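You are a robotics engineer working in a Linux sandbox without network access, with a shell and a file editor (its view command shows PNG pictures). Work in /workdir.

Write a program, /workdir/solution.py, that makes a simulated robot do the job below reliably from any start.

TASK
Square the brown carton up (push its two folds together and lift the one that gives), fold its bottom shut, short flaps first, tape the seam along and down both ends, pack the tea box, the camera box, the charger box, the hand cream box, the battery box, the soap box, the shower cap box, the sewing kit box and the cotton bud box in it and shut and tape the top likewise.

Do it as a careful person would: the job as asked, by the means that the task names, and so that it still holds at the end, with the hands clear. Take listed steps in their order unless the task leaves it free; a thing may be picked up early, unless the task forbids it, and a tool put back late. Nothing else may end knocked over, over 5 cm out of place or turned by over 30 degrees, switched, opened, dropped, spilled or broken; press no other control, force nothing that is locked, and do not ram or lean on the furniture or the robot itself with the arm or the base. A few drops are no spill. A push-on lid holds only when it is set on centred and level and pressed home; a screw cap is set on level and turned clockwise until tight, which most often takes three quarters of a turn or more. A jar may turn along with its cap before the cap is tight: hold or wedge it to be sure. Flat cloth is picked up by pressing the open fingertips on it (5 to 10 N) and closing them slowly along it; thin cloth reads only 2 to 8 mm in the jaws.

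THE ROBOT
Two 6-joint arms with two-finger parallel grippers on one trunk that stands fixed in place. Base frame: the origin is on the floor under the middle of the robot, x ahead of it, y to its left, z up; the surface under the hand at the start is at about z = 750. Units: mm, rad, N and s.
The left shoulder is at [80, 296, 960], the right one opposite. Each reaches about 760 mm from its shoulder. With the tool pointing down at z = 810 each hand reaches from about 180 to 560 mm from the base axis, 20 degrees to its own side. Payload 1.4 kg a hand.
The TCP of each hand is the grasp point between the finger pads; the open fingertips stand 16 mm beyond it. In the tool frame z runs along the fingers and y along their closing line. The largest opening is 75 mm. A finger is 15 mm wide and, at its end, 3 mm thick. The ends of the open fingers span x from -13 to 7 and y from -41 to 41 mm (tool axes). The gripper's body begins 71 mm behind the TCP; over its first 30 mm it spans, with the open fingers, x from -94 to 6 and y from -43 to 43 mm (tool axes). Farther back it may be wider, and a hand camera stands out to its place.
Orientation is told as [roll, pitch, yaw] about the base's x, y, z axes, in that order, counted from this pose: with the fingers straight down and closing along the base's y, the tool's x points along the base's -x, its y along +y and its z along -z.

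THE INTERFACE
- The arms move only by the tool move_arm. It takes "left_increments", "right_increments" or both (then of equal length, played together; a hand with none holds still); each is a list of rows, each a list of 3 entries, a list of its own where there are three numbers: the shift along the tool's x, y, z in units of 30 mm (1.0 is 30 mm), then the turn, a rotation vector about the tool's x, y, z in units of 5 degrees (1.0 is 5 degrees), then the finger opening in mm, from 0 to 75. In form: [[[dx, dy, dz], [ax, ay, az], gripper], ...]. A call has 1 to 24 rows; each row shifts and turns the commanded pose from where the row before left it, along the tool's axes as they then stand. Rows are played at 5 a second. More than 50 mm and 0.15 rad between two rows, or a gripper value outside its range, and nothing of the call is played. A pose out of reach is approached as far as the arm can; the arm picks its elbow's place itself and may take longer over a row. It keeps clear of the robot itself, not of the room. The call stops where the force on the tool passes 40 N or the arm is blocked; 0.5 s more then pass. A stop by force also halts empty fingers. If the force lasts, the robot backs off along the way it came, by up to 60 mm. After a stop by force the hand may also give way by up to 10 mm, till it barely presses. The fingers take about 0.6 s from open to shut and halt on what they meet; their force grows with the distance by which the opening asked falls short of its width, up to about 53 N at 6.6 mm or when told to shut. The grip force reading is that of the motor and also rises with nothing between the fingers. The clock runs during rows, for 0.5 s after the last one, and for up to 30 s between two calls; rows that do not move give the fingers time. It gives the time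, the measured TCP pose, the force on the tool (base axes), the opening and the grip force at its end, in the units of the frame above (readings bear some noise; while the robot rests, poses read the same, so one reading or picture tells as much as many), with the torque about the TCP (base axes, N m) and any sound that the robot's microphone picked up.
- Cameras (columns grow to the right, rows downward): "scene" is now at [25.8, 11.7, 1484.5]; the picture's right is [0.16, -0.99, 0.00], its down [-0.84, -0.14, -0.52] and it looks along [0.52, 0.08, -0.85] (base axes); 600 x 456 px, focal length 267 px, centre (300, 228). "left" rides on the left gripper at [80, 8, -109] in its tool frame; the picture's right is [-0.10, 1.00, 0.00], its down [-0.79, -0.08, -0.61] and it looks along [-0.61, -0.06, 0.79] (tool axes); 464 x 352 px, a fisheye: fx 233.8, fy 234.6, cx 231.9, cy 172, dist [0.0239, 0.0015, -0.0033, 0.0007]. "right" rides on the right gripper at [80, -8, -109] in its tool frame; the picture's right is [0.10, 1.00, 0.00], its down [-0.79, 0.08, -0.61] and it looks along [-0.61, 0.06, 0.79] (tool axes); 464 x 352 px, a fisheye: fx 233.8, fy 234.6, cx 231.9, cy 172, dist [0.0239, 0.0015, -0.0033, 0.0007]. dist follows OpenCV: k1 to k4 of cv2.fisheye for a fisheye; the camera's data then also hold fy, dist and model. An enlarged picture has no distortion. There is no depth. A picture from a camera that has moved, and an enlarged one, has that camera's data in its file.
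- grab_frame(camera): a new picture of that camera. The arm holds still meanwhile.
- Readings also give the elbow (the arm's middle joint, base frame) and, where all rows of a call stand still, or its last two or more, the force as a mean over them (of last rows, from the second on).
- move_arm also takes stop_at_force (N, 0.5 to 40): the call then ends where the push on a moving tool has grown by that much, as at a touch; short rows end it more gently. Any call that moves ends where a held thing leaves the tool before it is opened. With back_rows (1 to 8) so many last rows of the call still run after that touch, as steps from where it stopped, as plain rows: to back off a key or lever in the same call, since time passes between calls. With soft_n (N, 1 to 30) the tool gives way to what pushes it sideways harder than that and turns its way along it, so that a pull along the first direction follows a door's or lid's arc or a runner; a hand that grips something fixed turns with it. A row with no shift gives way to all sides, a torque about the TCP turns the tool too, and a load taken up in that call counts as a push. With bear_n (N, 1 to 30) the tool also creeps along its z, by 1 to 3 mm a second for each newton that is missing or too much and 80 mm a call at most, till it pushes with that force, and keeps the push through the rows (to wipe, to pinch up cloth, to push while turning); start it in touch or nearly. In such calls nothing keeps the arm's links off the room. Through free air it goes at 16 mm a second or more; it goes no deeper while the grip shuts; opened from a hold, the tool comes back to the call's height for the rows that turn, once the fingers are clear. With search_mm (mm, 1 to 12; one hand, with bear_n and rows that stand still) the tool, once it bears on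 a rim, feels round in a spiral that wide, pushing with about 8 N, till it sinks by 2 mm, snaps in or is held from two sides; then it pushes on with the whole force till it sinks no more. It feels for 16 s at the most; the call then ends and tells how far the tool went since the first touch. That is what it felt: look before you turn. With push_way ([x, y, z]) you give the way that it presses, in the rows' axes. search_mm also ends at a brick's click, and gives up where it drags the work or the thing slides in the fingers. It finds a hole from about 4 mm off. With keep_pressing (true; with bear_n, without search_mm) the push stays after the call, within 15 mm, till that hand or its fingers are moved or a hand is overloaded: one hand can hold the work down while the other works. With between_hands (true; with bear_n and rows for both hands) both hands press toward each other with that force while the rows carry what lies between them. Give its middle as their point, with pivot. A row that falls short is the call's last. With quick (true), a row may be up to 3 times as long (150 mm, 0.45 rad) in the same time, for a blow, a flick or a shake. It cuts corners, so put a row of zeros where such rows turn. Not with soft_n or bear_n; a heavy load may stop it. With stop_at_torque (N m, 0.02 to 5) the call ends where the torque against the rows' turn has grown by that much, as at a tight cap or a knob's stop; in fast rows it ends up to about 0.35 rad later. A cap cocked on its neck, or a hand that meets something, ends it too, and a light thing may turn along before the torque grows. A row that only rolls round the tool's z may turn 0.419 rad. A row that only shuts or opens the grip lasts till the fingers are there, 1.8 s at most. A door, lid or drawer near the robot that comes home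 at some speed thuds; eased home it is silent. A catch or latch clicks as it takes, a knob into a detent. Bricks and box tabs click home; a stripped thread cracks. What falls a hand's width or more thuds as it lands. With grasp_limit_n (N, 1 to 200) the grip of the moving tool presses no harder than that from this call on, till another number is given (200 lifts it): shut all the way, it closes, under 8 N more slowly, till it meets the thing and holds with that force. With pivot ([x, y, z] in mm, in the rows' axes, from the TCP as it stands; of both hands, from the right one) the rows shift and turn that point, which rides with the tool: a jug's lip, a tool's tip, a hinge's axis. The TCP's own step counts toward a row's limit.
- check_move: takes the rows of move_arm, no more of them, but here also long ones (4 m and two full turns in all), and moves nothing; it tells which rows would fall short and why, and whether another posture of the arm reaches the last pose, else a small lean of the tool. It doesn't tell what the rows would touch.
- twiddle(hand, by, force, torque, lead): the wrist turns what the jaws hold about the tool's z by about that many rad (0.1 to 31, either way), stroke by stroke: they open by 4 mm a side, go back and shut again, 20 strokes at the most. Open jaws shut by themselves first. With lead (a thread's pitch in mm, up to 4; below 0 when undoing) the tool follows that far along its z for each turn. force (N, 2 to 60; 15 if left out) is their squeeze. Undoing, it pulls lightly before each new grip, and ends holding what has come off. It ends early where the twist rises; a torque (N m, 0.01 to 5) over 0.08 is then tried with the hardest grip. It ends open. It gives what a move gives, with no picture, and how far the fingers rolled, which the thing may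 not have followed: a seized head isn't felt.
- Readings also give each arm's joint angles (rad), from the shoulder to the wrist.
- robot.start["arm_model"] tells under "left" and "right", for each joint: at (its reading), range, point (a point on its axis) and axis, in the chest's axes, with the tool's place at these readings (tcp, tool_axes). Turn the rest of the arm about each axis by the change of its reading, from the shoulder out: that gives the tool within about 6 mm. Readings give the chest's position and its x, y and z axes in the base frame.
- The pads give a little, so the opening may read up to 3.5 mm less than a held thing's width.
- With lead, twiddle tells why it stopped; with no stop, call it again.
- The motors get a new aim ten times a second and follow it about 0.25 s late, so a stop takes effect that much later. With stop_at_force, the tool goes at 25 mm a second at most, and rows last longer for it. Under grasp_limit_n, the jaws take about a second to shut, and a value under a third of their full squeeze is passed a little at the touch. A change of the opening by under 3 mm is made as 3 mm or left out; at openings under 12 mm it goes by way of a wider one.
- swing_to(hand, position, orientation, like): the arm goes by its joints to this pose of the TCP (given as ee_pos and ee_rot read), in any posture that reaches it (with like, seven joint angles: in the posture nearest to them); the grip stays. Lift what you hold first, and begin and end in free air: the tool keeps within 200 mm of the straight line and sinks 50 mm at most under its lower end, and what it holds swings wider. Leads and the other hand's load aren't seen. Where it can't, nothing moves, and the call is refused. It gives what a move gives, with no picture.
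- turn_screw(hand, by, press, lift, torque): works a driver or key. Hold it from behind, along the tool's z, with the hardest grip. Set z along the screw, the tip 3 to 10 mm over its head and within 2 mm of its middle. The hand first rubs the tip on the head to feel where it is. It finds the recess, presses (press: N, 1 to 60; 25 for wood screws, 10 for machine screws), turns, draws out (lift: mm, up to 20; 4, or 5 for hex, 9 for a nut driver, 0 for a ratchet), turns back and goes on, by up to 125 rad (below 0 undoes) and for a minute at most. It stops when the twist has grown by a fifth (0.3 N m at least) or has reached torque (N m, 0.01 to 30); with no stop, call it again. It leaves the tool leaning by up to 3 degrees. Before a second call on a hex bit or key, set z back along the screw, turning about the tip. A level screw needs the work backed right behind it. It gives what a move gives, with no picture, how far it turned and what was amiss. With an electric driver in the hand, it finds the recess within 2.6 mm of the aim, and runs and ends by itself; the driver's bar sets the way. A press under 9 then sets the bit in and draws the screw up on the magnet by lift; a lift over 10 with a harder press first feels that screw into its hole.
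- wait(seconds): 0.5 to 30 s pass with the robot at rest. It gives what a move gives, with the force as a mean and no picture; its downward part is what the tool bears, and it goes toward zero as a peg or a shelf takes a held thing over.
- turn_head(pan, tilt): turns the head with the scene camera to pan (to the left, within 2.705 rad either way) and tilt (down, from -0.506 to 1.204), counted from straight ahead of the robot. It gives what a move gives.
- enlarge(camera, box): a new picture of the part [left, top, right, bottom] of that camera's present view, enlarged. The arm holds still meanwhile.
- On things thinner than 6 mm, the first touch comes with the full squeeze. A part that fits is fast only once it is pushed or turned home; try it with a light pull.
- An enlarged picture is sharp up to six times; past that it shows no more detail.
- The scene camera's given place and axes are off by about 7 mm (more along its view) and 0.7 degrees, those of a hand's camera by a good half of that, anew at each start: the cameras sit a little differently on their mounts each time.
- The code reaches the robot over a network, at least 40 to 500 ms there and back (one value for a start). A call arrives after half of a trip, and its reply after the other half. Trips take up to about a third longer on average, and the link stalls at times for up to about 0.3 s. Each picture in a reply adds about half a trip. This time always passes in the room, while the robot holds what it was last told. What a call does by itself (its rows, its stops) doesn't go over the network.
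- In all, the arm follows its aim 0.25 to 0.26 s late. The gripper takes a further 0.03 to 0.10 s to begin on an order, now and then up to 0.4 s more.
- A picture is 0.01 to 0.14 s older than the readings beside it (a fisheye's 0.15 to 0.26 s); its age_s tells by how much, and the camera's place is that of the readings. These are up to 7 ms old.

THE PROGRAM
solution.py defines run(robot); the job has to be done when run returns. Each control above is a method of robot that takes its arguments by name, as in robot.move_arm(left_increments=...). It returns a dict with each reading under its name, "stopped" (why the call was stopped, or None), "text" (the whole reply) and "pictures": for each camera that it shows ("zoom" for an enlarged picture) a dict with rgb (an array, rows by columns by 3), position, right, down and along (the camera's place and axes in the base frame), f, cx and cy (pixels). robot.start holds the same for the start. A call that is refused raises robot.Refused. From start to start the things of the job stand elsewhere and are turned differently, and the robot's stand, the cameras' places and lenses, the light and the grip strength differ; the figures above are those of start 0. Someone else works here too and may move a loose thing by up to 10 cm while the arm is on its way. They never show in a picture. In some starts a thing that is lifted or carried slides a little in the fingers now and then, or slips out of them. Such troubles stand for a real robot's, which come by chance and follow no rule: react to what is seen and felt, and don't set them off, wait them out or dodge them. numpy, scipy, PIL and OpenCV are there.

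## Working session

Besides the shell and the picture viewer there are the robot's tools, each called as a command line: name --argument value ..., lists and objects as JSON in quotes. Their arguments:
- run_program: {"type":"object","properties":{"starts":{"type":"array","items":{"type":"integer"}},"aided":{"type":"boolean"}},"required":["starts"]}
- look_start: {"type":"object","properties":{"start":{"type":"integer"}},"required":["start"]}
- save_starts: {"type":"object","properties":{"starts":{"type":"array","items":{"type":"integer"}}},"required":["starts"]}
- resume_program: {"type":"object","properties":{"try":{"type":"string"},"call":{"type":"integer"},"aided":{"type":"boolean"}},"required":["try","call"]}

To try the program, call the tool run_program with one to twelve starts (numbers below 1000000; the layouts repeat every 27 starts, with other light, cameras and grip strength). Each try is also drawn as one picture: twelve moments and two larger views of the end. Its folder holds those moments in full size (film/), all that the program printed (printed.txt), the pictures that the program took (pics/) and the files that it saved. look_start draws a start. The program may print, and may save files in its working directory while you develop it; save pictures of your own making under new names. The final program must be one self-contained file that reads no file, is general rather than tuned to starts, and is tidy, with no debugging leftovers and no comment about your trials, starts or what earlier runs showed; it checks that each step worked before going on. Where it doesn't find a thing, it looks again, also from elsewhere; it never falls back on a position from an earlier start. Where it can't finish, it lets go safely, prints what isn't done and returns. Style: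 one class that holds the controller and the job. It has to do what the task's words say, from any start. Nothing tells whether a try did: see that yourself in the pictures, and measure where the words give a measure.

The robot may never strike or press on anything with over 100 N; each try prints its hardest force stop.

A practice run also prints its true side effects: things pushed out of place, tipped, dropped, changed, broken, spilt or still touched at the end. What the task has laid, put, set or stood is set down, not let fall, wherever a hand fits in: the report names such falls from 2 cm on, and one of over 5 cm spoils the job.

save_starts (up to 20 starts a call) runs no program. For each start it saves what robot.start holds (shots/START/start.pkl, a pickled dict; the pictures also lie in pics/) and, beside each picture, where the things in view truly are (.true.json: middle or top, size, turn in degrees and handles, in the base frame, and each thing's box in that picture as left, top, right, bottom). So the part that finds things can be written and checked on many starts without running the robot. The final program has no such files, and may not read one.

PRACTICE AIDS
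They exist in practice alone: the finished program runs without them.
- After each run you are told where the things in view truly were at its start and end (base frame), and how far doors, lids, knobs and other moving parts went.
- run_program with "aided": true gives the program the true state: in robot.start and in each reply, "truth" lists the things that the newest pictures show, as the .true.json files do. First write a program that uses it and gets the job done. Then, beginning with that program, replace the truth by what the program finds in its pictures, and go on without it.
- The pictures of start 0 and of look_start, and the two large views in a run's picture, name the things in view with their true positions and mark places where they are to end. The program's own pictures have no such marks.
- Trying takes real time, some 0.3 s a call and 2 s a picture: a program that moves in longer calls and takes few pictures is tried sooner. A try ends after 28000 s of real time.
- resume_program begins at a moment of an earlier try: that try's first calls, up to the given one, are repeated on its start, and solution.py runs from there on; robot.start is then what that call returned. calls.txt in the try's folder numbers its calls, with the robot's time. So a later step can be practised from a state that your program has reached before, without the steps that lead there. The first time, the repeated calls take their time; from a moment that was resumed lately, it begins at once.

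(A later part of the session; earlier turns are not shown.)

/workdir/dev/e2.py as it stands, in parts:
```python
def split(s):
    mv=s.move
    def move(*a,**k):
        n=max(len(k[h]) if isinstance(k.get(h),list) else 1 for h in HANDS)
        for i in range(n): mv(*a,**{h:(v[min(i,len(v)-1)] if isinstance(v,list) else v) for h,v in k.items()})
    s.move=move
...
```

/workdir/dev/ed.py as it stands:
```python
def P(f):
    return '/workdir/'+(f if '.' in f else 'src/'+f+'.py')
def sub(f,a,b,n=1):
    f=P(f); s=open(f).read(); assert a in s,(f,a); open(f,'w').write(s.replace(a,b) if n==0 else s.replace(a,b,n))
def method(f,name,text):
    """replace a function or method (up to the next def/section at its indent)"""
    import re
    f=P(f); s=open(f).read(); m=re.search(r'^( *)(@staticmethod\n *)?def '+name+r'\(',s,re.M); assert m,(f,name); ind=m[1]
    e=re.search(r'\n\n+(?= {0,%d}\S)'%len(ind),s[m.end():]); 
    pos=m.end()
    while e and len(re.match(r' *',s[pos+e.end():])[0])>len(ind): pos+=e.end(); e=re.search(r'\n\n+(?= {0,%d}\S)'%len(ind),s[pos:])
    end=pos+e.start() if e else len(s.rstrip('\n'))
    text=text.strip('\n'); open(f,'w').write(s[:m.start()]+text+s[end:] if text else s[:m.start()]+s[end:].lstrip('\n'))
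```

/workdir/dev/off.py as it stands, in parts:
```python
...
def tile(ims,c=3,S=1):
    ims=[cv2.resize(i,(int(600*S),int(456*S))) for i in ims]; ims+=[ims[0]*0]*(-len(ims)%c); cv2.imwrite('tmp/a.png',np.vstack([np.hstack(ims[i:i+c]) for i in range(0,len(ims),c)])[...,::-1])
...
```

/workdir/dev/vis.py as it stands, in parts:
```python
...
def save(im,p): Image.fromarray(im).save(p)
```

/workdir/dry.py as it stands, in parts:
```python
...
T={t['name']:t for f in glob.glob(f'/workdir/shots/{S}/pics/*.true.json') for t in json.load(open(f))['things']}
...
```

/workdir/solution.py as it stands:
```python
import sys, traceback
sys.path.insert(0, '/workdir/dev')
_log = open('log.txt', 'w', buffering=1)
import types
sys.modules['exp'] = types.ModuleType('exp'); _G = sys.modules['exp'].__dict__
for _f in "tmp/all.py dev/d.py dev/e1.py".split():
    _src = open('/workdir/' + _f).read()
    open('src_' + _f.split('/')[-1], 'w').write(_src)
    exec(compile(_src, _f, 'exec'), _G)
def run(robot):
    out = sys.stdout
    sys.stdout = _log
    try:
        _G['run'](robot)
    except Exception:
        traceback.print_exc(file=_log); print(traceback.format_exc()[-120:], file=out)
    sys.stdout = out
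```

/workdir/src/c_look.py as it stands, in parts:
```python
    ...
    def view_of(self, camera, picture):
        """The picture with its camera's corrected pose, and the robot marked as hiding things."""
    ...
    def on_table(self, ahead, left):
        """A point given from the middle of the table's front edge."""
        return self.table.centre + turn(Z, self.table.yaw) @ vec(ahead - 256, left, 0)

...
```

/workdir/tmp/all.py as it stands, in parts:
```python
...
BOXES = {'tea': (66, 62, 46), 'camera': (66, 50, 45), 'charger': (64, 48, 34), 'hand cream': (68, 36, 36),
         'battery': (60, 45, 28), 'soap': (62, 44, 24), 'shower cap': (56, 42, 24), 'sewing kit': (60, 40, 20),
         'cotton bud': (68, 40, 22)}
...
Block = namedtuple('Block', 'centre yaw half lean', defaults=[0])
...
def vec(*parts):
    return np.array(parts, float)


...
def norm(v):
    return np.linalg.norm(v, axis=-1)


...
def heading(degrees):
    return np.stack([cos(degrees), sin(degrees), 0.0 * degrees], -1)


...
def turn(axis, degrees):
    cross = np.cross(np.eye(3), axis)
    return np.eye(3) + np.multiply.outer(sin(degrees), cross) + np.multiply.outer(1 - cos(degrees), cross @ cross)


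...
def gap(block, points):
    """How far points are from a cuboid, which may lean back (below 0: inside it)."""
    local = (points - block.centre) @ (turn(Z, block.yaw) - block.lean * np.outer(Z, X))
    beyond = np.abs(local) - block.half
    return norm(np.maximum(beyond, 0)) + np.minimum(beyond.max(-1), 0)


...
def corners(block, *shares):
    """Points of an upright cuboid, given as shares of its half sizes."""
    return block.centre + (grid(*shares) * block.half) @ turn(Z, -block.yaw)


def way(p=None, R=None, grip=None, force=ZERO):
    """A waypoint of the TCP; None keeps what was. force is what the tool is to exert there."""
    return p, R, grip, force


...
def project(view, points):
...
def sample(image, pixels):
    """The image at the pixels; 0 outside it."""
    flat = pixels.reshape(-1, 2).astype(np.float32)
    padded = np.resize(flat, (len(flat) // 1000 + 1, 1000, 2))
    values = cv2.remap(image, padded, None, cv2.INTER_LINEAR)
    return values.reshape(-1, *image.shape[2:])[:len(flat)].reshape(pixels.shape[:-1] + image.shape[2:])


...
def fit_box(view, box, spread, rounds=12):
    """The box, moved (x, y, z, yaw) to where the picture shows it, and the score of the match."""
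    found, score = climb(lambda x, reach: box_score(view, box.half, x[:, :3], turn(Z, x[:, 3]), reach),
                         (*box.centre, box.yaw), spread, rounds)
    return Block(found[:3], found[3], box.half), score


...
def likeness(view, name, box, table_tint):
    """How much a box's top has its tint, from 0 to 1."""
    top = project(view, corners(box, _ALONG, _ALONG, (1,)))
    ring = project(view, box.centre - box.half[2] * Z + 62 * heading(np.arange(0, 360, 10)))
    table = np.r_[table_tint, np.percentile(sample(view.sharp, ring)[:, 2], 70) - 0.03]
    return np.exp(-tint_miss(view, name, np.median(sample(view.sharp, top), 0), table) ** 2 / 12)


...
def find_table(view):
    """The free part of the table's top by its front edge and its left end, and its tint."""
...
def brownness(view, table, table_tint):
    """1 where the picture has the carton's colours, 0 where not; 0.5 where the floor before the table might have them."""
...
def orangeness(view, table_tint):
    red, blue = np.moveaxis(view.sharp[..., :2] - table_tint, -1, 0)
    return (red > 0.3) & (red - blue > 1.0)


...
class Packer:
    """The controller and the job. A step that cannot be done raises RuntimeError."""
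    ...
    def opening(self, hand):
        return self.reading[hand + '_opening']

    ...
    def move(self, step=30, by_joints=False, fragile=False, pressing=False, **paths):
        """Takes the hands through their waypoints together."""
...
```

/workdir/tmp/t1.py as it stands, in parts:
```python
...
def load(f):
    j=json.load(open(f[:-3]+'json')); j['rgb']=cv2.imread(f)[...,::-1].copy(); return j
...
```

save_starts --starts '[2080,2081,2082,2083,2084,2085,2086,2087,2088,2089,2090,2091,2092,2093,2094,2095,2096,2097,2098,2099]'

```text
shots/2080: start.pkl, pics/000_scene.true.json, pics/000_right.true.json, pics/000_left.true.json
shots/2081: start.pkl, pics/000_scene.true.json, pics/000_right.true.json, pics/000_left.true.json
shots/2082: start.pkl, pics/000_scene.true.json, pics/000_right.true.json, pics/000_left.true.json
shots/2083: start.pkl, pics/000_scene.true.json, pics/000_right.true.json, pics/000_left.true.json
shots/2084: start.pkl, pics/000_scene.true.json, pics/000_right.true.json, pics/000_left.true.json
shots/2085: start.pkl, pics/000_scene.true.json, pics/000_right.true.json, pics/000_left.true.json
shots/2086: start.pkl, pics/000_scene.true.json, pics/000_right.true.json, pics/000_left.true.json
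shots/2087: start.pkl, pics/000_scene.true.json, pics/000_right.true.json, pics/000_left.true.json
shots/2088: start.pkl, pics/000_scene.true.json, pics/000_right.true.json, pics/000_left.true.json
shots/2089: start.pkl, pics/000_scene.true.json, pics/000_right.true.json, pics/000_left.true.json
shots/2090: start.pkl, pics/000_scene.true.json, pics/000_right.true.json, pics/000_left.true.json
shots/2091: start.pkl, pics/000_scene.true.json, pics/000_right.true.json, pics/000_left.true.json
shots/2092: start.pkl, pics/000_scene.true.json, pics/000_right.true.json, pics/000_left.true.json
shots/2093: start.pkl, pics/000_scene.true.json, pics/000_right.true.json, pics/000_left.true.json
shots/2094: start.pkl, pics/000_scene.true.json, pics/000_right.true.json, pics/000_left.true.json
shots/2095: start.pkl, pics/000_scene.true.json, pics/000_right.true.json, pics/000_left.true.json
shots/2096: start.pkl, pics/000_scene.true.json, pics/000_right.true.json, pics/000_left.true.json
shots/2097: start.pkl, pics/000_scene.true.json, pics/000_right.true.json, pics/000_left.true.json
shots/2098: start.pkl, pics/000_scene.true.json, pics/000_right.true.json, pics/000_left.true.json
shots/2099: start.pkl, pics/000_scene.true.json, pics/000_right.true.json, pics/000_left.true.json
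```

```bash
cd /workdir && python3 -c "
import json
for t in json.load(open('shots/2000/pics/000_scene.true.json'))['things']: print(str(t)[:200])" | grep -i "leaflet\|gun\|back wall\|tea"
```

```text
{'name': 'tea box', 'centre': [472.0, 274.0, 773.0], 'size': [66.0, 46.0, 62.0], 'yaw': 117.0, 'tilt': 90, 'foot_top_z': [750.0, 796.0], 'box': [201, 235, 222, 262]}
{'name': 'brown carton back wall', 'centre': [521.0, -300.0, 762.0], 'moves': 'turns', 'axis': [-0.99, -0.13, 0.0], 'pivot': [536.0, -419.0, 760.0], 'now': 178.0, 'shut_open': [90.0, 0.0], 'box': [362
```

```bash
cd /workdir && cat > tmp/w2.py <<'E'
import sys; sys.path.insert(0,'/workdir/dev')
from off import *
FLAT=eval(open('dry.py').read().split('FLAT=')[1].split('[S]')[0])
rows=[]
for S in sorted(map(int,os.listdir('shots'))):
    class R: start=pickle.load(open(f'shots/{S}/start.pkl','rb'))
    s=Packer(R); v=s.view_of('scene',R.start['pictures']['scene']); T,tt=find_table(v); s.table=T
    TR={t['name']:t for t in json.load(open(f'shots/{S}/pics/000_scene.true.json'))['things']}
    f=FLAT[S%27]; fl=Block(vec(*f[:2],758)+85*heading(f[2]-90),f[2],vec(136,205,12))
    px=project(v,corners(fl,np.linspace(-.8,.8,20),np.linspace(-.85,.85,30),(0,))); px=px[sample(v.clear,px)>.99]
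    b=np.float32(brownness(v,T,tt)>0); c=sample(v.sharp,px)[:,:2]-tt
    tp=corners(T,np.linspace(-.9,.75,30),np.linspace(-.8,.8,60),(0,)); ok=gap(fl,tp)>40
    for n,t in TR.items():
        if 'box' in n or 'gun' in n: ok&=norm(tp-t['centre'])>(75 if 'box' in n else 190)
    tx=project(v,tp[ok]); tx=tx[sample(v.clear,tx)>.99]
    lk=[]
    for n in BOXES:
        t=TR.get(n+' box'); l=np.nan
        if t:
            bx=Block(vec(*t['centre']),t['yaw'],vec(*BOXES[n])/2)
            if sample(v.clear,project(v,corners(bx,(-2,2),(-2,2),(-1,1)))).min()>.99: bx=fit_box(v,bx,(6,6,0,1))[0]; l=likeness(v,n,bx,tt)
        lk.append(l)
    rows.append([S,S%27,*s.on_table(0,0)[:2],T.yaw,*tt*100,*np.median(c,0)*100,sample(b,px).mean()*100,sample(b,tx).mean()*100,sample(np.float32(orangeness(v,tt)),px).mean()*100,np.exp(np.median(sample(v.sharp,tx)[:,2])),np.exp(np.percentile(sample(v.sharp,tx)[:,2],95)),v.focal[0],*np.array(lk)*100])
np.save('tmp/w2.npy',rows)
E
python3 tmp/w2.py; python3 - <<'E'
import numpy as np
np.set_printoptions(precision=0,suppress=True,linewidth=200)
r=np.load('/workdir/tmp/w2.npy')
for L in range(27):
    m=r[:,1]==L; d=r[m,2:5]-np.median(r[m,2:5],0)
    for s,e in zip(r[m,0],d):
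        if abs(e[0])>25 or abs(e[1])>30 or abs(e[2])>2.5: print('table',L,s,e,np.median(r[m,2:5],0))
for i,n in enumerate('tr tb cr cb cbrown tbrown corange level lev95 f tea cam cha han bat soa sho sew cot'.split()):
    c=r[:,5+i]; o=np.argsort(c)[:np.isfinite(c).sum()]; print(n,np.nanpercentile(c,[0,2,10,50,90,98,100]),r[o[:3],0],r[o[-3:],0])
E
```

```text
table 0 2025.0 [   0. -338.   -0.] [243. 244.  -0.]
table 1 28.0 [  3. 315.  -0.] [277. -67.   0.]
table 1 2026.0 [ -3. -36.   0.] [277. -67.   0.]
table 1 2053.0 [  0. 317.   0.] [277. -67.   0.]
table 2 2000.0 [ -0. 293.  -0.] [ 331. -126.    0.]
table 2 2081.0 [  3. 252.   1.] [ 331. -126.    0.]
table 3 3.0 [   0. -180.   -0.] [278.  33.  -0.]
table 3 30.0 [ -3. 171.  -0.] [278.  33.  -0.]
table 3 2001.0 [ -0. 161.   1.] [278.  33.  -0.]
table 3 2028.0 [   4. -167.    0.] [278.  33.  -0.]
table 3 2055.0 [ 16. 162.  -1.] [278.  33.  -0.]
table 3 2082.0 [  -3. -161.    1.] [278.  33.  -0.]
table 5 2003.0 [ -4. 370.   1.] [ 324. -135.   -0.]
table 6 6.0 [ -1. 268.  -1.] [330. -29.  -0.]
table 6 2058.0 [ -0. 272.  -0.] [330. -29.  -0.]
table 7 7.0 [  -5. -232.   -0.] [189. 245.  -0.]
table 7 34.0 [   7. -296.    0.] [189. 245.  -0.]
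table 8 2060.0 [  0. 349.   0.] [ 288. -134.   -0.]
table 8 2087.0 [  2. 297.   0.] [ 288. -134.   -0.]
table 9 9.0 [ -2. 270.   0.] [239. -22.  -0.]
table 9 2034.0 [  0. 268.   0.] [239. -22.  -0.]
table 9 2061.0 [  2. -74.  -0.] [239. -22.  -0.]
table 10 10.0 [  0. 319.   1.] [ 328. -127.    0.]
table 11 11.0 [   0. -122.    1.] [235. 137.   1.]
table 11 2036.0 [-4. 76.  0.] [235. 137.   1.]
table 11 2090.0 [   4. -275.   -1.] [235. 137.   1.]
table 12 12.0 [ 0. 38.  0.] [245. 137.  -0.]
table 12 2010.0 [  0. -86.   1.] [245. 137.  -0.]
table 12 2064.0 [-11. -76.  -0.] [245. 137.  -0.]
table 12 2091.0 [ 13. 104.  -1.] [245. 137.  -0.]
table 13 13.0 [  -3. -275.   -1.] [328. 112.   0.]
table 13 2038.0 [ 0. 69.  1.] [328. 112.   0.]
table 13 2065.0 [  -7. -271.    0.] [328. 112.   0.]
table 14 2039.0 [   1. -264.    0.] [241. 245.  -0.]
table 14 2066.0 [ -13. -299.   -1.] [241. 245.  -0.]
table 15 15.0 [   1. -317.    0.] [243. 244.   0.]
table 15 2040.0 [  -3. -280.    0.] [243. 244.   0.]
table 16 16.0 [  -1. -341.    1.] [290. 244.  -0.]
table 16 2041.0 [  -5. -292.    1.] [290. 244.  -0.]
table 17 17.0 [  1. -10. -11.] [193. -72.  11.]
table 17 2015.0 [-41. -27.   0.] [193. -72.  11.]
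table 17 2042.0 [-78.   0.   1.] [193. -72.  11.]
table 17 2069.0 [  0. 321. -10.] [193. -72.  11.]
table 17 2096.0 [211. 107.  21.] [193. -72.  11.]
table 18 18.0 [   2. -250.    1.] [336. 106.  -0.]
table 18 2016.0 [-14.  33.  -0.] [336. 106.  -0.]
table 18 2043.0 [   0. -250.    0.] [336. 106.  -0.]
table 18 2070.0 [  4. 135.  -0.] [336. 106.  -0.]
table 19 19.0 [   0. -288.   -1.] [242. 191.  -0.]
table 19 2044.0 [-17.  53.  -0.] [242. 191.  -0.]
table 19 2071.0 [ 2. 55.  0.] [242. 191.  -0.]
table 19 2098.0 [  -4. -274.    0.] [242. 191.  -0.]
table 20 2045.0 [  -5. -281.   -0.] [294. 242.   0.]
table 20 2099.0 [ -20. -283.    0.] [294. 242.   0.]
table 21 2019.0 [   0. -285.   -0.] [239. 246.  -0.]
table 22 2047.0 [-25. 186.  -0.] [ 246. -132.    0.]
table 23 2048.0 [   2. -360.    0.] [193. 245.  -0.]
table 24 24.0 [ -17. -113.   -0.] [289. 132.  -0.]
table 24 2022.0 [ -2. 113.  -0.] [289. 132.  -0.]
table 24 2049.0 [   2. -115.    1.] [289. 132.  -0.]
table 24 2076.0 [ 13. 113.   0.] [289. 132.  -0.]
table 25 25.0 [-29. -44.  10.] [158. -16.  11.]
table 25 2023.0 [-37. -32.  12.] [158. -16.  11.]
table 25 2050.0 [ 29.  32. -10.] [158. -16.  11.]
table 25 2077.0 [ 46. 259. -11.] [158. -16.  11.]
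tr [-1. -0.  1.  5.  9. 12. 15.] [  29. 2068.   23.] [  24. 2004. 2097.]
tb [-20. -19. -17. -11.  -6.  -4.   1.] [  28. 2075. 2088.] [2034. 2063. 2065.]
cr [16. 17. 17. 19. 20. 21. 21.] [2095. 2034. 2053.] [2002. 2065.   29.]
cb [-34. -31. -29. -27. -24. -23. -23.] [2065. 2054.   32.] [   4. 2007. 2088.]
cbrown [ 82.  86.  97. 100. 100. 100. 100.] [2083.   31. 2056.] [2068. 2093. 2095.]
tbrown [ 0.  0.  0.  0.  0.  4. 14.] [0. 1. 2.] [2008.   29. 2096.]
corange [0. 0. 0. 0. 0. 0. 1.] [0. 1. 2.] [2010. 2041.   21.]
level [ 67.  71.  83. 123. 160. 200. 262.] [  25. 2028.    5.] [  10. 2091. 2095.]
lev95 [ 92.  96. 113. 166. 211. 251. 263.] [2001.    3.   32.] [2091. 2053. 2095.]
f [224. 224. 234. 258. 296. 308. 311.] [2059. 2048. 2032.] [2091. 2030. 2046.]
tea [ 92.  93.  94.  99. 100. 100. 100.] [2090. 2066. 2021.] [2086. 2002. 2083.]
cam [82. 86. 95. 97. 99. 99. 99.] [   5. 2005.   31.] [2083. 2029. 2056.]
cha [ 88.  89.  91.  98.  99. 100. 100.] [2018.   14. 2072.] [2050.   34. 2032.]
han [ 87.  89.  92.  97.  99. 100. 100.] [2071.   14. 2048.] [2050. 2066. 2034.]
bat [ 91.  91.  93.  96.  99. 100. 100.] [2008. 2043.    0.] [2040. 2048. 2017.]
soa [ 69.  72.  95.  98.  99. 100. 100.] [2022. 2017. 2069.] [2049. 2019.   31.]
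sho [ 90.  92.  98.  99. 100. 100. 100.] [2048.   15.   14.] [2007.   33. 2066.]
sew [83. 84. 87. 93. 97. 98. 98.] [  19.   31. 2044.] [2002. 2029. 2086.]
cot [ 89.  90.  93.  96.  98.  99. 100.] [2008.   29. 2044.] [2059. 2086.   14.]
```

```bash
cd /workdir && cat > tmp/w3.py <<'E'
import sys; sys.path.insert(0,'/workdir/dev')
from off import *
from collections import defaultdict
D=defaultdict(list)
for d in sorted(glob.glob('runs/1[2-9]*')):
    fs=sorted(glob.glob(d+'/ck_*'),key=lambda f:int(f.split('_')[-2]))
    if fs and int(fs[0].split('_')[-2])<80:
        try: k=pickle.load(open(fs[0],'rb'))
        except Exception as e: continue
        T=k['table']; S=int(d.split('start')[1]); p=T.centre+turn(Z,T.yaw)@vec(-T.half[0]-4,T.half[1]-600,0); D[S%27].append(f'{p[0]:.0f},{p[1]:.0f},{T.yaw:.0f}')
for L in sorted(D): print(L,*D[L],sep='  ')
from PIL import Image
tile([np.array(Image.open(f'shots/{s}/pics/000_scene.png').convert('RGB')) for s in (2095,2091,2028,2097,2046,2096)],3,.7)
E
python3 tmp/w3.py
```

```text
0  230,-40,-0  233,-39,1
1  293,-89,-1
2  322,-147,-0  329,-138,1  333,-136,0
3  284,-141,-1
4  139,-52,-45  139,-60,-44  144,-51,-45
5  345,-140,0  347,-144,0  337,-137,1
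6  322,-37,0  328,-41,-1
7  194,12,-0  194,8,-0
8  281,-139,-1
9  238,-39,-0  228,-35,-0
10  336,-141,1  328,-137,0  329,-140,0
11  233,-83,1  232,-87,1
12  230,-133,-1
13  332,-139,1  332,-138,1  325,-138,0
14  241,-42,-0  246,-36,-1  241,-40,-1
15  236,-36,-0  240,-30,-1  234,-37,0
16  284,-40,0  294,-44,0  287,-41,-1
17  186,-89,0  188,-93,0  181,-93,0
18  322,-132,0  322,-133,0  317,-134,-0
19  232,-84,-1  229,-95,-0  239,-88,0
20  289,-42,-0  293,-38,-1  299,-38,0
21  223,-38,-0  231,-33,0  236,-40,0
22  240,-140,1  237,-137,-1  237,-139,1
23  194,-85,0  194,-89,0
24  275,13,-0  277,5,-0
25  194,15,-1  195,14,-0
26  334,-139,-0  338,-141,0
```

View /workdir/tmp/a.png

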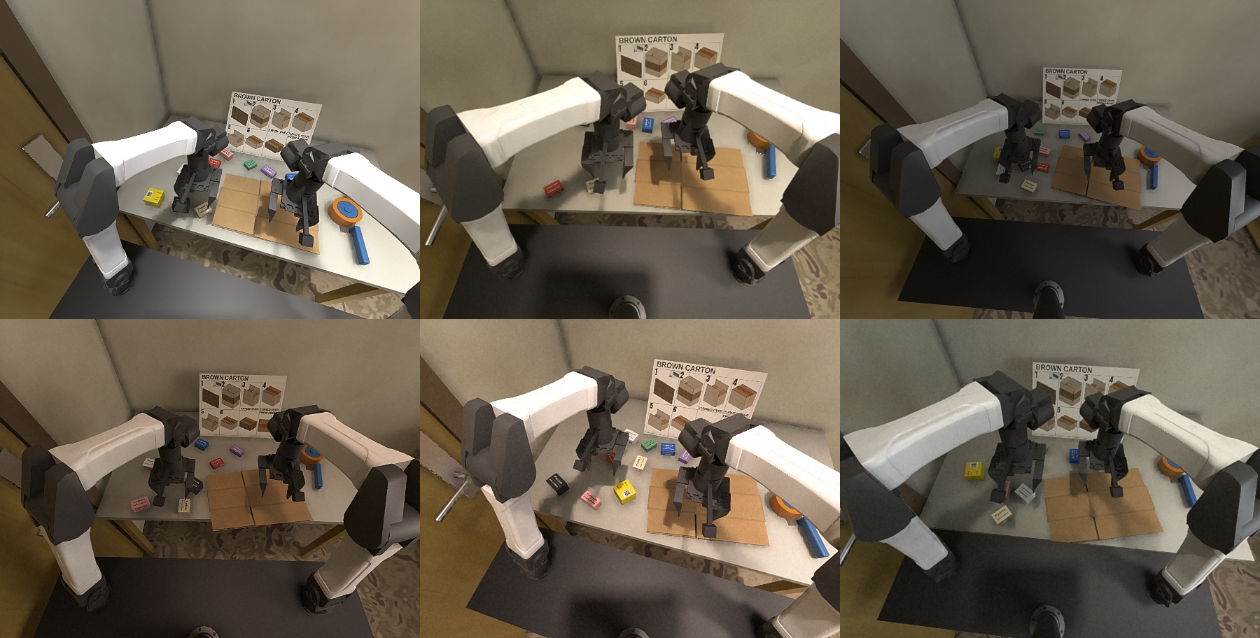

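```bash
cd /workdir && sed -n 134,149p runs/162_start1030/log.txt | cut -c1-260; sed -n 1135p runs/162_start1030/src_all.py; grep -B4 -A4 "STOP" runs/154_start1049/log.txt | cut -c1-200; grep -B3 -A1 "leant" runs/162_start1052/log.txt runs/154_start1045/log.txt runs/154_start1051/log.txt | cut -c1-160; sed -n 12,28p dev/d.py | cut -c1-260
```

```text
741 roller [ 4.7  3.7 -9.6] m=0.96 seen [-79.5  -3.7  19. ]
742 lays ['rip'] rip l tip=[-81.  67.   6.] err=[-1.  3. -4.] op=0.0 r tip=[-103.   -2.   19.] err=[ 7. -2. -0.] op=21.8 
745 lays ['rip', 'snap', 'rip'] rip, snap, rip l tip=[-81.  66.   6.] err=[-1.  2. -4.] op=0.0 r tip=[-138.    0.  -50.] err=[-1.  0.  0.] op=21.8 
759 carton 465 -155 29 90 90 90 82 86 S q=0.81  snap
760 tape heard True covered 1.00
--ck 760 taped2 t 1414.0
762 gun [ 198. -735.] -4 m=0.83 None
STOP 771 stopped in row 3 (right hand): the force on the tool passed its limit at 40 N (the readings are from after the
TROUBLE 771 <lambda>:2285 shift_gun:1208 release:1135 move:689 play:780 halt:795
Trouble: stopped in row 3 (right hand): the force on the tool passed its limit at 40 N (the readings are from after the stop)
782 carton 465 -155 29 90 90 90 82 86 S q=0.83 
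784 gun [  72. -490.] -75 m=0.00 None
786 gun [ 200. -560.] -194 m=0.00 None
788 gun [  34. -564.] -18 m=0.83 None
790 gun [  37. -564.] -18 m=0.83 None
The carton is packed and taped.
        self.move(10, **{hand: [way(p), way(), way(grip=min(75, self.opening(hand) + 38)), way(p + 50 * Z)]})
649 carton 463 -172 29 90 90 90 85 87 S q=0.82  snap
650 tape heard True covered 1.00
--ck 650 taped2 t 1242.1
652 gun [ 390. -583.] 29 m=0.83 None
STOP 656 stopped in row 5 (right hand): the force on the tool passed its limit at 40 N (the readings are from after the
TROUBLE 656 <lambda>:2211 shift_gun:1151 grasp_gun:1134 move:671 play:744 halt:759
Trouble: stopped in row 5 (right hand): the force on the tool passed its limit at 40 N (the readings are from after the stop)
667 carton 462 -170 29 90 90 90 82 85 S q=0.80 
669 gun [ 390. -577.] 30 m=0.83 None
STOP 676 stopped in row 3 (right hand): the force on the tool passed its limit at 40 N (the readings are from after the
TROUBLE 676 <lambda>:2211 shift_gun:1154 release:1079 move:671 play:744 halt:759
Trouble: stopped in row 3 (right hand): the force on the tool passed its limit at 40 N (the readings are from after the stop)
687 carton 463 -172 29 90 90 90 85 87 S q=0.81 
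689 gun [ 370. -428.] -2 m=0.51 None
runs/162_start1052/log.txt---ck 284 creased t 456.2
runs/162_start1052/log.txt-295 carton 470 -123 17 88 88 88 -3 -1 S q=0.89 
runs/162_start1052/log.txt---ck 295 short t 479.1
runs/162_start1052/log.txt:TEXT 299 the right forearm leant on something, up to 7 N
runs/162_start1052/log.txt-303 carton 469 -128 21 90 95 87 -3 77 S q=0.87 
--
runs/154_start1045/log.txt---ck 229 creased t 374.3
runs/154_start1045/log.txt-240 carton 474 -123 18 88 88 88 0 -2 S q=0.89 
runs/154_start1045/log.txt---ck 240 short t 396.8
runs/154_start1045/log.txt:TEXT 244 the right forearm leant on something, up to 7 N
runs/154_start1045/log.txt-248 carton 474 -126 19 90 87 87 0 76 S q=0.90 
--
runs/154_start1051/log.txt---ck 201 creased t 347.8
runs/154_start1051/log.txt-212 carton 474 -123 17 88 88 88 -5 -2 S q=0.87 
runs/154_start1051/log.txt---ck 212 short t 370.8
runs/154_start1051/log.txt:TEXT 216 the right forearm leant on something, up to 6 N
runs/154_start1051/log.txt-220 carton 474 -125 21 89 87 88 -3 77 S q=0.84 
            else: f=max((f for f in glob.glob(f'/workdir/runs/1*/ck_*_*.pkl')+glob.glob(f'/workdir/runs/2*/ck_*_*.pkl') if abs(float(f[:-4].split('_')[-1])-key[0])<2 and np.allclose(pickle.load(open(f,'rb'))['key'],key[1]+key[2],atol=2)),key=os.path.getmtime)
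            s.__dict__.update(pickle.load(open(f,'rb'))); s.tr=0; s.n0=s.n
        if resume:
            s.__dict__.update(pickle.load(open(glob.glob(f'/workdir/runs/{resume[0]:03d}_*{resume[2] if len(resume)>2 else ""}/ck_{resume[1]}.pkl')[0],'rb')))
        if old:
            cmd,grip,mem,s.n,s.T=pickle.load(open(glob.glob(f'/workdir/runs/{old[0]:03d}_*/ck_{old[1]}.pkl')[0],'rb')); s.cam=mem.get('cam')
            s.sent={h:tuple(cmd[h][:2]) for h in HANDS}; s.want={h:way(*cmd[h][:2],grip[h]) for h in HANDS}
    def note(s,r):
        for t in r.get('truth') or []: s.T[t['name']]=t
        if r.get('pictures'): s.lasttruth=r.get('truth') or []
        if 'scene' in r.get('pictures',{}): s.cam={k:v for k,v in r['pictures']['scene'].items() if k!='rgb'}
    def call(s,c,**a):
        r=Packer.call(s,c,**a); s.n+=1; s.note(r)
        if r.get('stopped'): print('STOP',s.n,r['stopped'][:110])
        for l in r['text'].split('\n'):
            if not l.startswith(('t:','left_','right_','chest','head pan','heard','left joints','right joints','stopped','stops so')) and c=='move_arm' and l.strip(): print('TEXT',s.n,l[:200])
        return r
```

```bash
cd /workdir && python3 - <<'E'
import sys; sys.path.insert(0,'dev')
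from ed import *
sub('d_job',"""        self.move(10, **{hand: [way(p), way(), way(grip=min(75, self.opening(hand) + 38)), way(p + 50 * Z)]})""",
"""        self.move(10, pressing=True, **{hand: [way(p), way(), way(grip=min(75, self.opening(hand) + 38)), way(p + 50 * Z)]})""")
E
cat src/*.py > tmp/all.py; python3 dry.py 7 | tail -2
```

```text
The carton is packed and taped.
dry ok
```

run_program --starts '[2095,2091,2028,2097,2065,2046,2096,2083,1071,1090,1024,2053]'

```text
start 2095: the program ran to its end; ended at 1403 s after 723 calls; force stops 0; side effects: none; picture: runs/168_start2095/film.png
truly, at the start (base frame, mm): tea box middle [373.0, 373.0, 773.0], turned -89.0 degrees; brown carton inside top [425.0, -10.0, 838.0], turned -90.0 degrees; camera box middle [375.0, 250.0, 772.0], turned -80.0 degrees; charger box middle [551.0, 303.0, 767.0], turned -11.0 degrees; hand cream box middle [717.0, 136.0, 768.0], turned -120.0 degrees; battery box middle [652.0, -204.0, 764.0], turned 109.0 degrees; soap box middle [382.0, 156.0, 762.0], turned -43.0 degrees; shower cap box middle [687.0, 2.0, 762.0], turned -43.0 degrees; sewing kit box middle [645.0, 179.0, 760.0], turned 84.0 degrees; cotton bud box middle [667.0, -90.0, 761.0], turned 59.0 degrees; brown carton back bottom flap middle [376.0, -180.0, 762.0], turned to 0.0 degrees (shut 90.0, open 0.0); brown carton front bottom flap middle [376.0, -10.0, 752.0], turned to 0.0 degrees (shut 90.0, open 0.0); brown carton left bottom flap middle [380.0, 25.0, 759.0], turned to 0.0 degrees (shut 90.0, open 0.0); brown carton back wall middle [470.0, -180.0, 762.0], turned to 178.0 degrees (shut 90.0, open 0.0); brown carton left wall middle [470.0, 25.0, 759.0], turned to 2.0 degrees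 (shut 90.0, open 0.0); brown carton back top flap middle [564.0, -180.0, 762.0], turned to 0.0 degrees (shut 90.0, open 0.0)
truly, at the end (base frame, mm): brown carton middle [533.0, -120.0, 802.0], turned -63.0 degrees; brown carton back top flap middle [420.0, -186.0, 853.0], turned to 89.7 degrees (shut 90.0, open 0.0); brown carton back wall middle [381.0, -206.0, 802.0], turned to 92.2 degrees (shut 90.0, open 0.0); brown carton right top flap middle [492.0, -234.0, 849.0], turned to 89.9 degrees (shut 90.0, open 0.0); brown carton right wall middle [513.0, -271.0, 802.0], turned to 87.8 degrees (shut 90.0, open 0.0); brown carton front top flap middle [494.0, -140.0, 853.0], turned to 90.2 degrees (shut 90.0, open 0.0); brown carton left top flap middle [422.0, -92.0, 849.0], turned to 89.9 degrees (shut 90.0, open 0.0); blue tape gun middle [498.0, -404.0, 779.0], turned 1.0 degrees; brown carton left wall middle [401.0, -55.0, 802.0], turned to 87.8 degrees (shut 90.0, open 0.0)
truly, parts that move: brown carton back bottom flap turns from 90 (shut) to 0 (open) degrees: 0 at the start, -2.3 to 90.3 on the way, 90 at the end; brown carton front bottom flap turns from 90 (shut) to 0 (open) degrees: 0 at the start, -1.5 to 90 on the way, 90 at the end; brown carton left bottom flap turns from 90 (shut) to 0 (open) degrees: 0 at the start, -3.2 to 108 on the way, 89.7 at the end; brown carton back wall turns from 90 (shut) to 0 (open) degrees: 178 at the start, 58.5 to 178 on the way, 92.2 at the end; brown carton left wall turns from 90 (shut) to 0 (open) degrees: 2 at the start, 2 to 121.5 on the way, 87.8 at the end; brown carton back top flap turns from 90 (shut) to 0 (open) degrees: 0 at the start, -8.7 to 89.7 on the way, 89.7 at the end; brown carton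 left top flap turns from 90 (shut) to 0 (open) degrees: 0 at the start, -41 to 101.4 on the way, 89.9 at the end; brown carton front top flap turns from 90 (shut) to 0 (open) degrees: 0 at the start, -0.8 to 90.3 on the way, 90.2 at the end

start 2091: the program ran to its end; ended at 1385 s after 774 calls; force stops 0; side effects: none; picture: runs/168_start2091/film.png
truly, at the start (base frame, mm): tea box middle [466.0, 114.0, 773.0], turned 67.0 degrees; brown carton inside top [345.0, -134.0, 838.0], turned -95.0 degrees; camera box middle [637.0, 215.0, 772.0], turned 79.0 degrees; charger box middle [560.0, 106.0, 767.0], turned -64.0 degrees; hand cream box middle [633.0, 0.0, 768.0], turned 171.0 degrees; battery box middle [612.0, -67.0, 764.0], turned -8.0 degrees; soap box middle [328.0, 126.0, 762.0], turned -68.0 degrees; shower cap box middle [566.0, -294.0, 762.0], turned 160.0 degrees; sewing kit box middle [314.0, 276.0, 760.0], turned -55.0 degrees; cotton bud box middle [630.0, -161.0, 761.0], turned 120.0 degrees; brown carton left bottom flap middle [303.0, -95.0, 759.0], turned to 0.0 degrees (shut 90.0, open 0.0); brown carton front bottom flap middle [296.0, -130.0, 752.0], turned to 0.0 degrees (shut 90.0, open 0.0); brown carton left wall middle [392.0, -103.0, 759.0], turned to 2.0 degrees (shut 90.0, open 0.0); brown carton back bottom flap middle [281.0, -299.0, 762.0], turned to 0.0 degrees (shut 90.0, open 0.0); brown carton back wall middle [375.0, -307.0, 762.0], turned to 178.0 degrees (shut 90.0, open 0.0); brown carton left top flap middle [482.0, -111.0, 759.0], turned to 0.0 degrees (shut 90.0, open 0.0)
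truly, at the end (base frame, mm): brown carton middle [525.0, -110.0, 802.0], turned -61.0 degrees; brown carton back top flap middle [414.0, -178.0, 853.0], turned to 89.9 degrees (shut 90.0, open 0.0); brown carton right top flap middle [487.0, -224.0, 849.0], turned to 90.0 degrees (shut 90.0, open 0.0); brown carton back wall middle [376.0, -199.0, 802.0], turned to 92.1 degrees (shut 90.0, open 0.0); brown carton right wall middle [509.0, -261.0, 802.0], turned to 87.9 degrees (shut 90.0, open 0.0); brown carton front top flap middle [487.0, -131.0, 853.0], turned to 90.3 degrees (shut 90.0, open 0.0); brown carton left top flap middle [414.0, -85.0, 849.0], turned to 90.0 degrees (shut 90.0, open 0.0); brown carton left wall middle [391.0, -48.0, 802.0], turned to 87.9 degrees (shut 90.0, open 0.0); blue tape gun middle [530.0, -537.0, 779.0], turned -15.0 degrees
truly, parts that move: brown carton left bottom flap turns from 90 (shut) to 0 (open) degrees: 0 at the start, -2.3 to 105.5 on the way, 89.7 at the end; brown carton front bottom flap turns from 90 (shut) to 0 (open) degrees: 0 at the start, -1.5 to 90.3 on the way, 90 at the end; brown carton left wall turns from 90 (shut) to 0 (open) degrees: 2 at the start, 2 to 121.7 on the way, 87.9 at the end; brown carton back bottom flap turns from 90 (shut) to 0 (open) degrees: 0 at the start, -1.7 to 90.3 on the way, 90 at the end; brown carton back wall turns from 90 (shut) to 0 (open) degrees: 178 at the start, 58.3 to 178 on the way, 92.1 at the end; brown carton left top flap turns from 90 (shut) to 0 (open) degrees: 0 at the start, -40 to 101.3 on the way, 90 at the end; brown carton back top flap turns from 90 (shut) to 0 (open) degrees: 0 at the start, -10 to 90 on the way, 89.9 at the end; brown carton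 front top flap turns from 90 (shut) to 0 (open) degrees: 0 at the start, -0.8 to 90.3 on the way, 90.3 at the end

start 2028: the program ran to its end; ended at 1274 s after 737 calls; force stops 0; side effects: none; picture: runs/168_start2028/film.png
truly, at the start (base frame, mm): tea box middle [506.0, 286.0, 773.0], turned -179.0 degrees; brown carton inside top [412.0, -115.0, 838.0], turned -102.0 degrees; camera box middle [460.0, 153.0, 772.0], turned 124.0 degrees; charger box middle [417.0, 258.0, 767.0], turned 179.0 degrees; hand cream box middle [543.0, 70.0, 768.0], turned -103.0 degrees; battery box middle [681.0, -39.0, 764.0], turned -83.0 degrees; soap box middle [344.0, 119.0, 762.0], turned -110.0 degrees; shower cap box middle [693.0, 107.0, 762.0], turned -89.0 degrees; sewing kit box middle [451.0, 62.0, 760.0], turned -100.0 degrees; cotton bud box middle [677.0, -156.0, 761.0], turned -143.0 degrees; brown carton front bottom flap middle [364.0, -104.0, 752.0], turned to 0.0 degrees (shut 90.0, open 0.0); brown carton left bottom flap middle [375.0, -71.0, 759.0], turned to 0.0 degrees (shut 90.0, open 0.0); brown carton back bottom flap middle [329.0, -271.0, 762.0], turned to 0.0 degrees (shut 90.0, open 0.0); brown carton left wall middle [463.0, -89.0, 759.0], turned to 2.0 degrees (shut 90.0, open 0.0); brown carton back wall middle [421.0, -290.0, 762.0], turned to 178.0 degrees (shut 90.0, open 0.0); brown carton front top flap middle [548.0, -143.0, 752.0], turned to 0.0 degrees (shut 90.0, open 0.0)
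truly, at the end (base frame, mm): brown carton middle [524.0, -102.0, 802.0], turned -58.0 degrees; brown carton back top flap middle [417.0, -177.0, 853.0], turned to 90.0 degrees (shut 90.0, open 0.0); brown carton back wall middle [380.0, -200.0, 802.0], turned to 92.1 degrees (shut 90.0, open 0.0); brown carton right top flap middle [493.0, -219.0, 849.0], turned to 90.0 degrees (shut 90.0, open 0.0); brown carton right wall middle [517.0, -254.0, 802.0], turned to 87.9 degrees (shut 90.0, open 0.0); brown carton left top flap middle [411.0, -84.0, 849.0], turned to 90.0 degrees (shut 90.0, open 0.0); brown carton front top flap middle [487.0, -125.0, 853.0], turned to 90.3 degrees (shut 90.0, open 0.0); brown carton left wall middle [387.0, -48.0, 802.0], turned to 87.9 degrees (shut 90.0, open 0.0); blue tape gun middle [523.0, -485.0, 779.0], turned -17.0 degrees
truly, parts that move: brown carton front bottom flap turns from 90 (shut) to 0 (open) degrees: 0 at the start, -1.5 to 90.3 on the way, 90 at the end; brown carton left bottom flap turns from 90 (shut) to 0 (open) degrees: 0 at the start, -2 to 106.5 on the way, 89.7 at the end; brown carton back bottom flap turns from 90 (shut) to 0 (open) degrees: 0 at the start, 0 to 90.3 on the way, 90 at the end; brown carton left wall turns from 90 (shut) to 0 (open) degrees: 2 at the start, 2 to 121.1 on the way, 87.9 at the end; brown carton back wall turns from 90 (shut) to 0 (open) degrees: 178 at the start, 58.9 to 178 on the way, 92.1 at the end; brown carton front top flap turns from 90 (shut) to 0 (open) degrees: 0 at the start, -0.7 to 90.3 on the way, 90.3 at the end; brown carton left top flap turns from 90 (shut) to 0 (open) degrees: 0 at the start, -41.2 to 101.1 on the way, 90 at the end; brown carton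 back top flap turns from 90 (shut) to 0 (open) degrees: 0 at the start, -8.2 to 90.1 on the way, 90 at the end

start 2097: the program ran to its end; ended at 1872 s after 878 calls; force stops 0; side effects: none; picture: runs/168_start2097/film.png
truly, at the start (base frame, mm): tea box middle [591.0, 178.0, 773.0], turned -53.0 degrees; brown carton inside top [395.0, -125.0, 838.0], turned -83.0 degrees; camera box middle [490.0, 66.0, 772.0], turned -126.0 degrees; charger box middle [603.0, 279.0, 767.0], turned -104.0 degrees; hand cream box middle [393.0, 282.0, 768.0], turned -67.0 degrees; battery box middle [748.0, 44.0, 764.0], turned -121.0 degrees; soap box middle [389.0, 100.0, 762.0], turned -180.0 degrees; shower cap box middle [646.0, -296.0, 762.0], turned 79.0 degrees; sewing kit box middle [626.0, -37.0, 760.0], turned 120.0 degrees; cotton bud box middle [711.0, -141.0, 761.0], turned 52.0 degrees; brown carton back bottom flap middle [368.0, -300.0, 762.0], turned to 0.0 degrees (shut 90.0, open 0.0); brown carton front bottom flap middle [346.0, -131.0, 752.0], turned to 0.0 degrees (shut 90.0, open 0.0); brown carton left bottom flap middle [345.0, -96.0, 759.0], turned to 0.0 degrees (shut 90.0, open 0.0); brown carton back wall middle [461.0, -287.0, 762.0], turned to 178.0 degrees (shut 90.0, open 0.0); brown carton left wall middle [434.0, -84.0, 759.0], turned to 2.0 degrees (shut 90.0, open 0.0); brown carton back top flap middle [554.0, -275.0, 762.0], turned to 0.0 degrees (shut 90.0, open 0.0)
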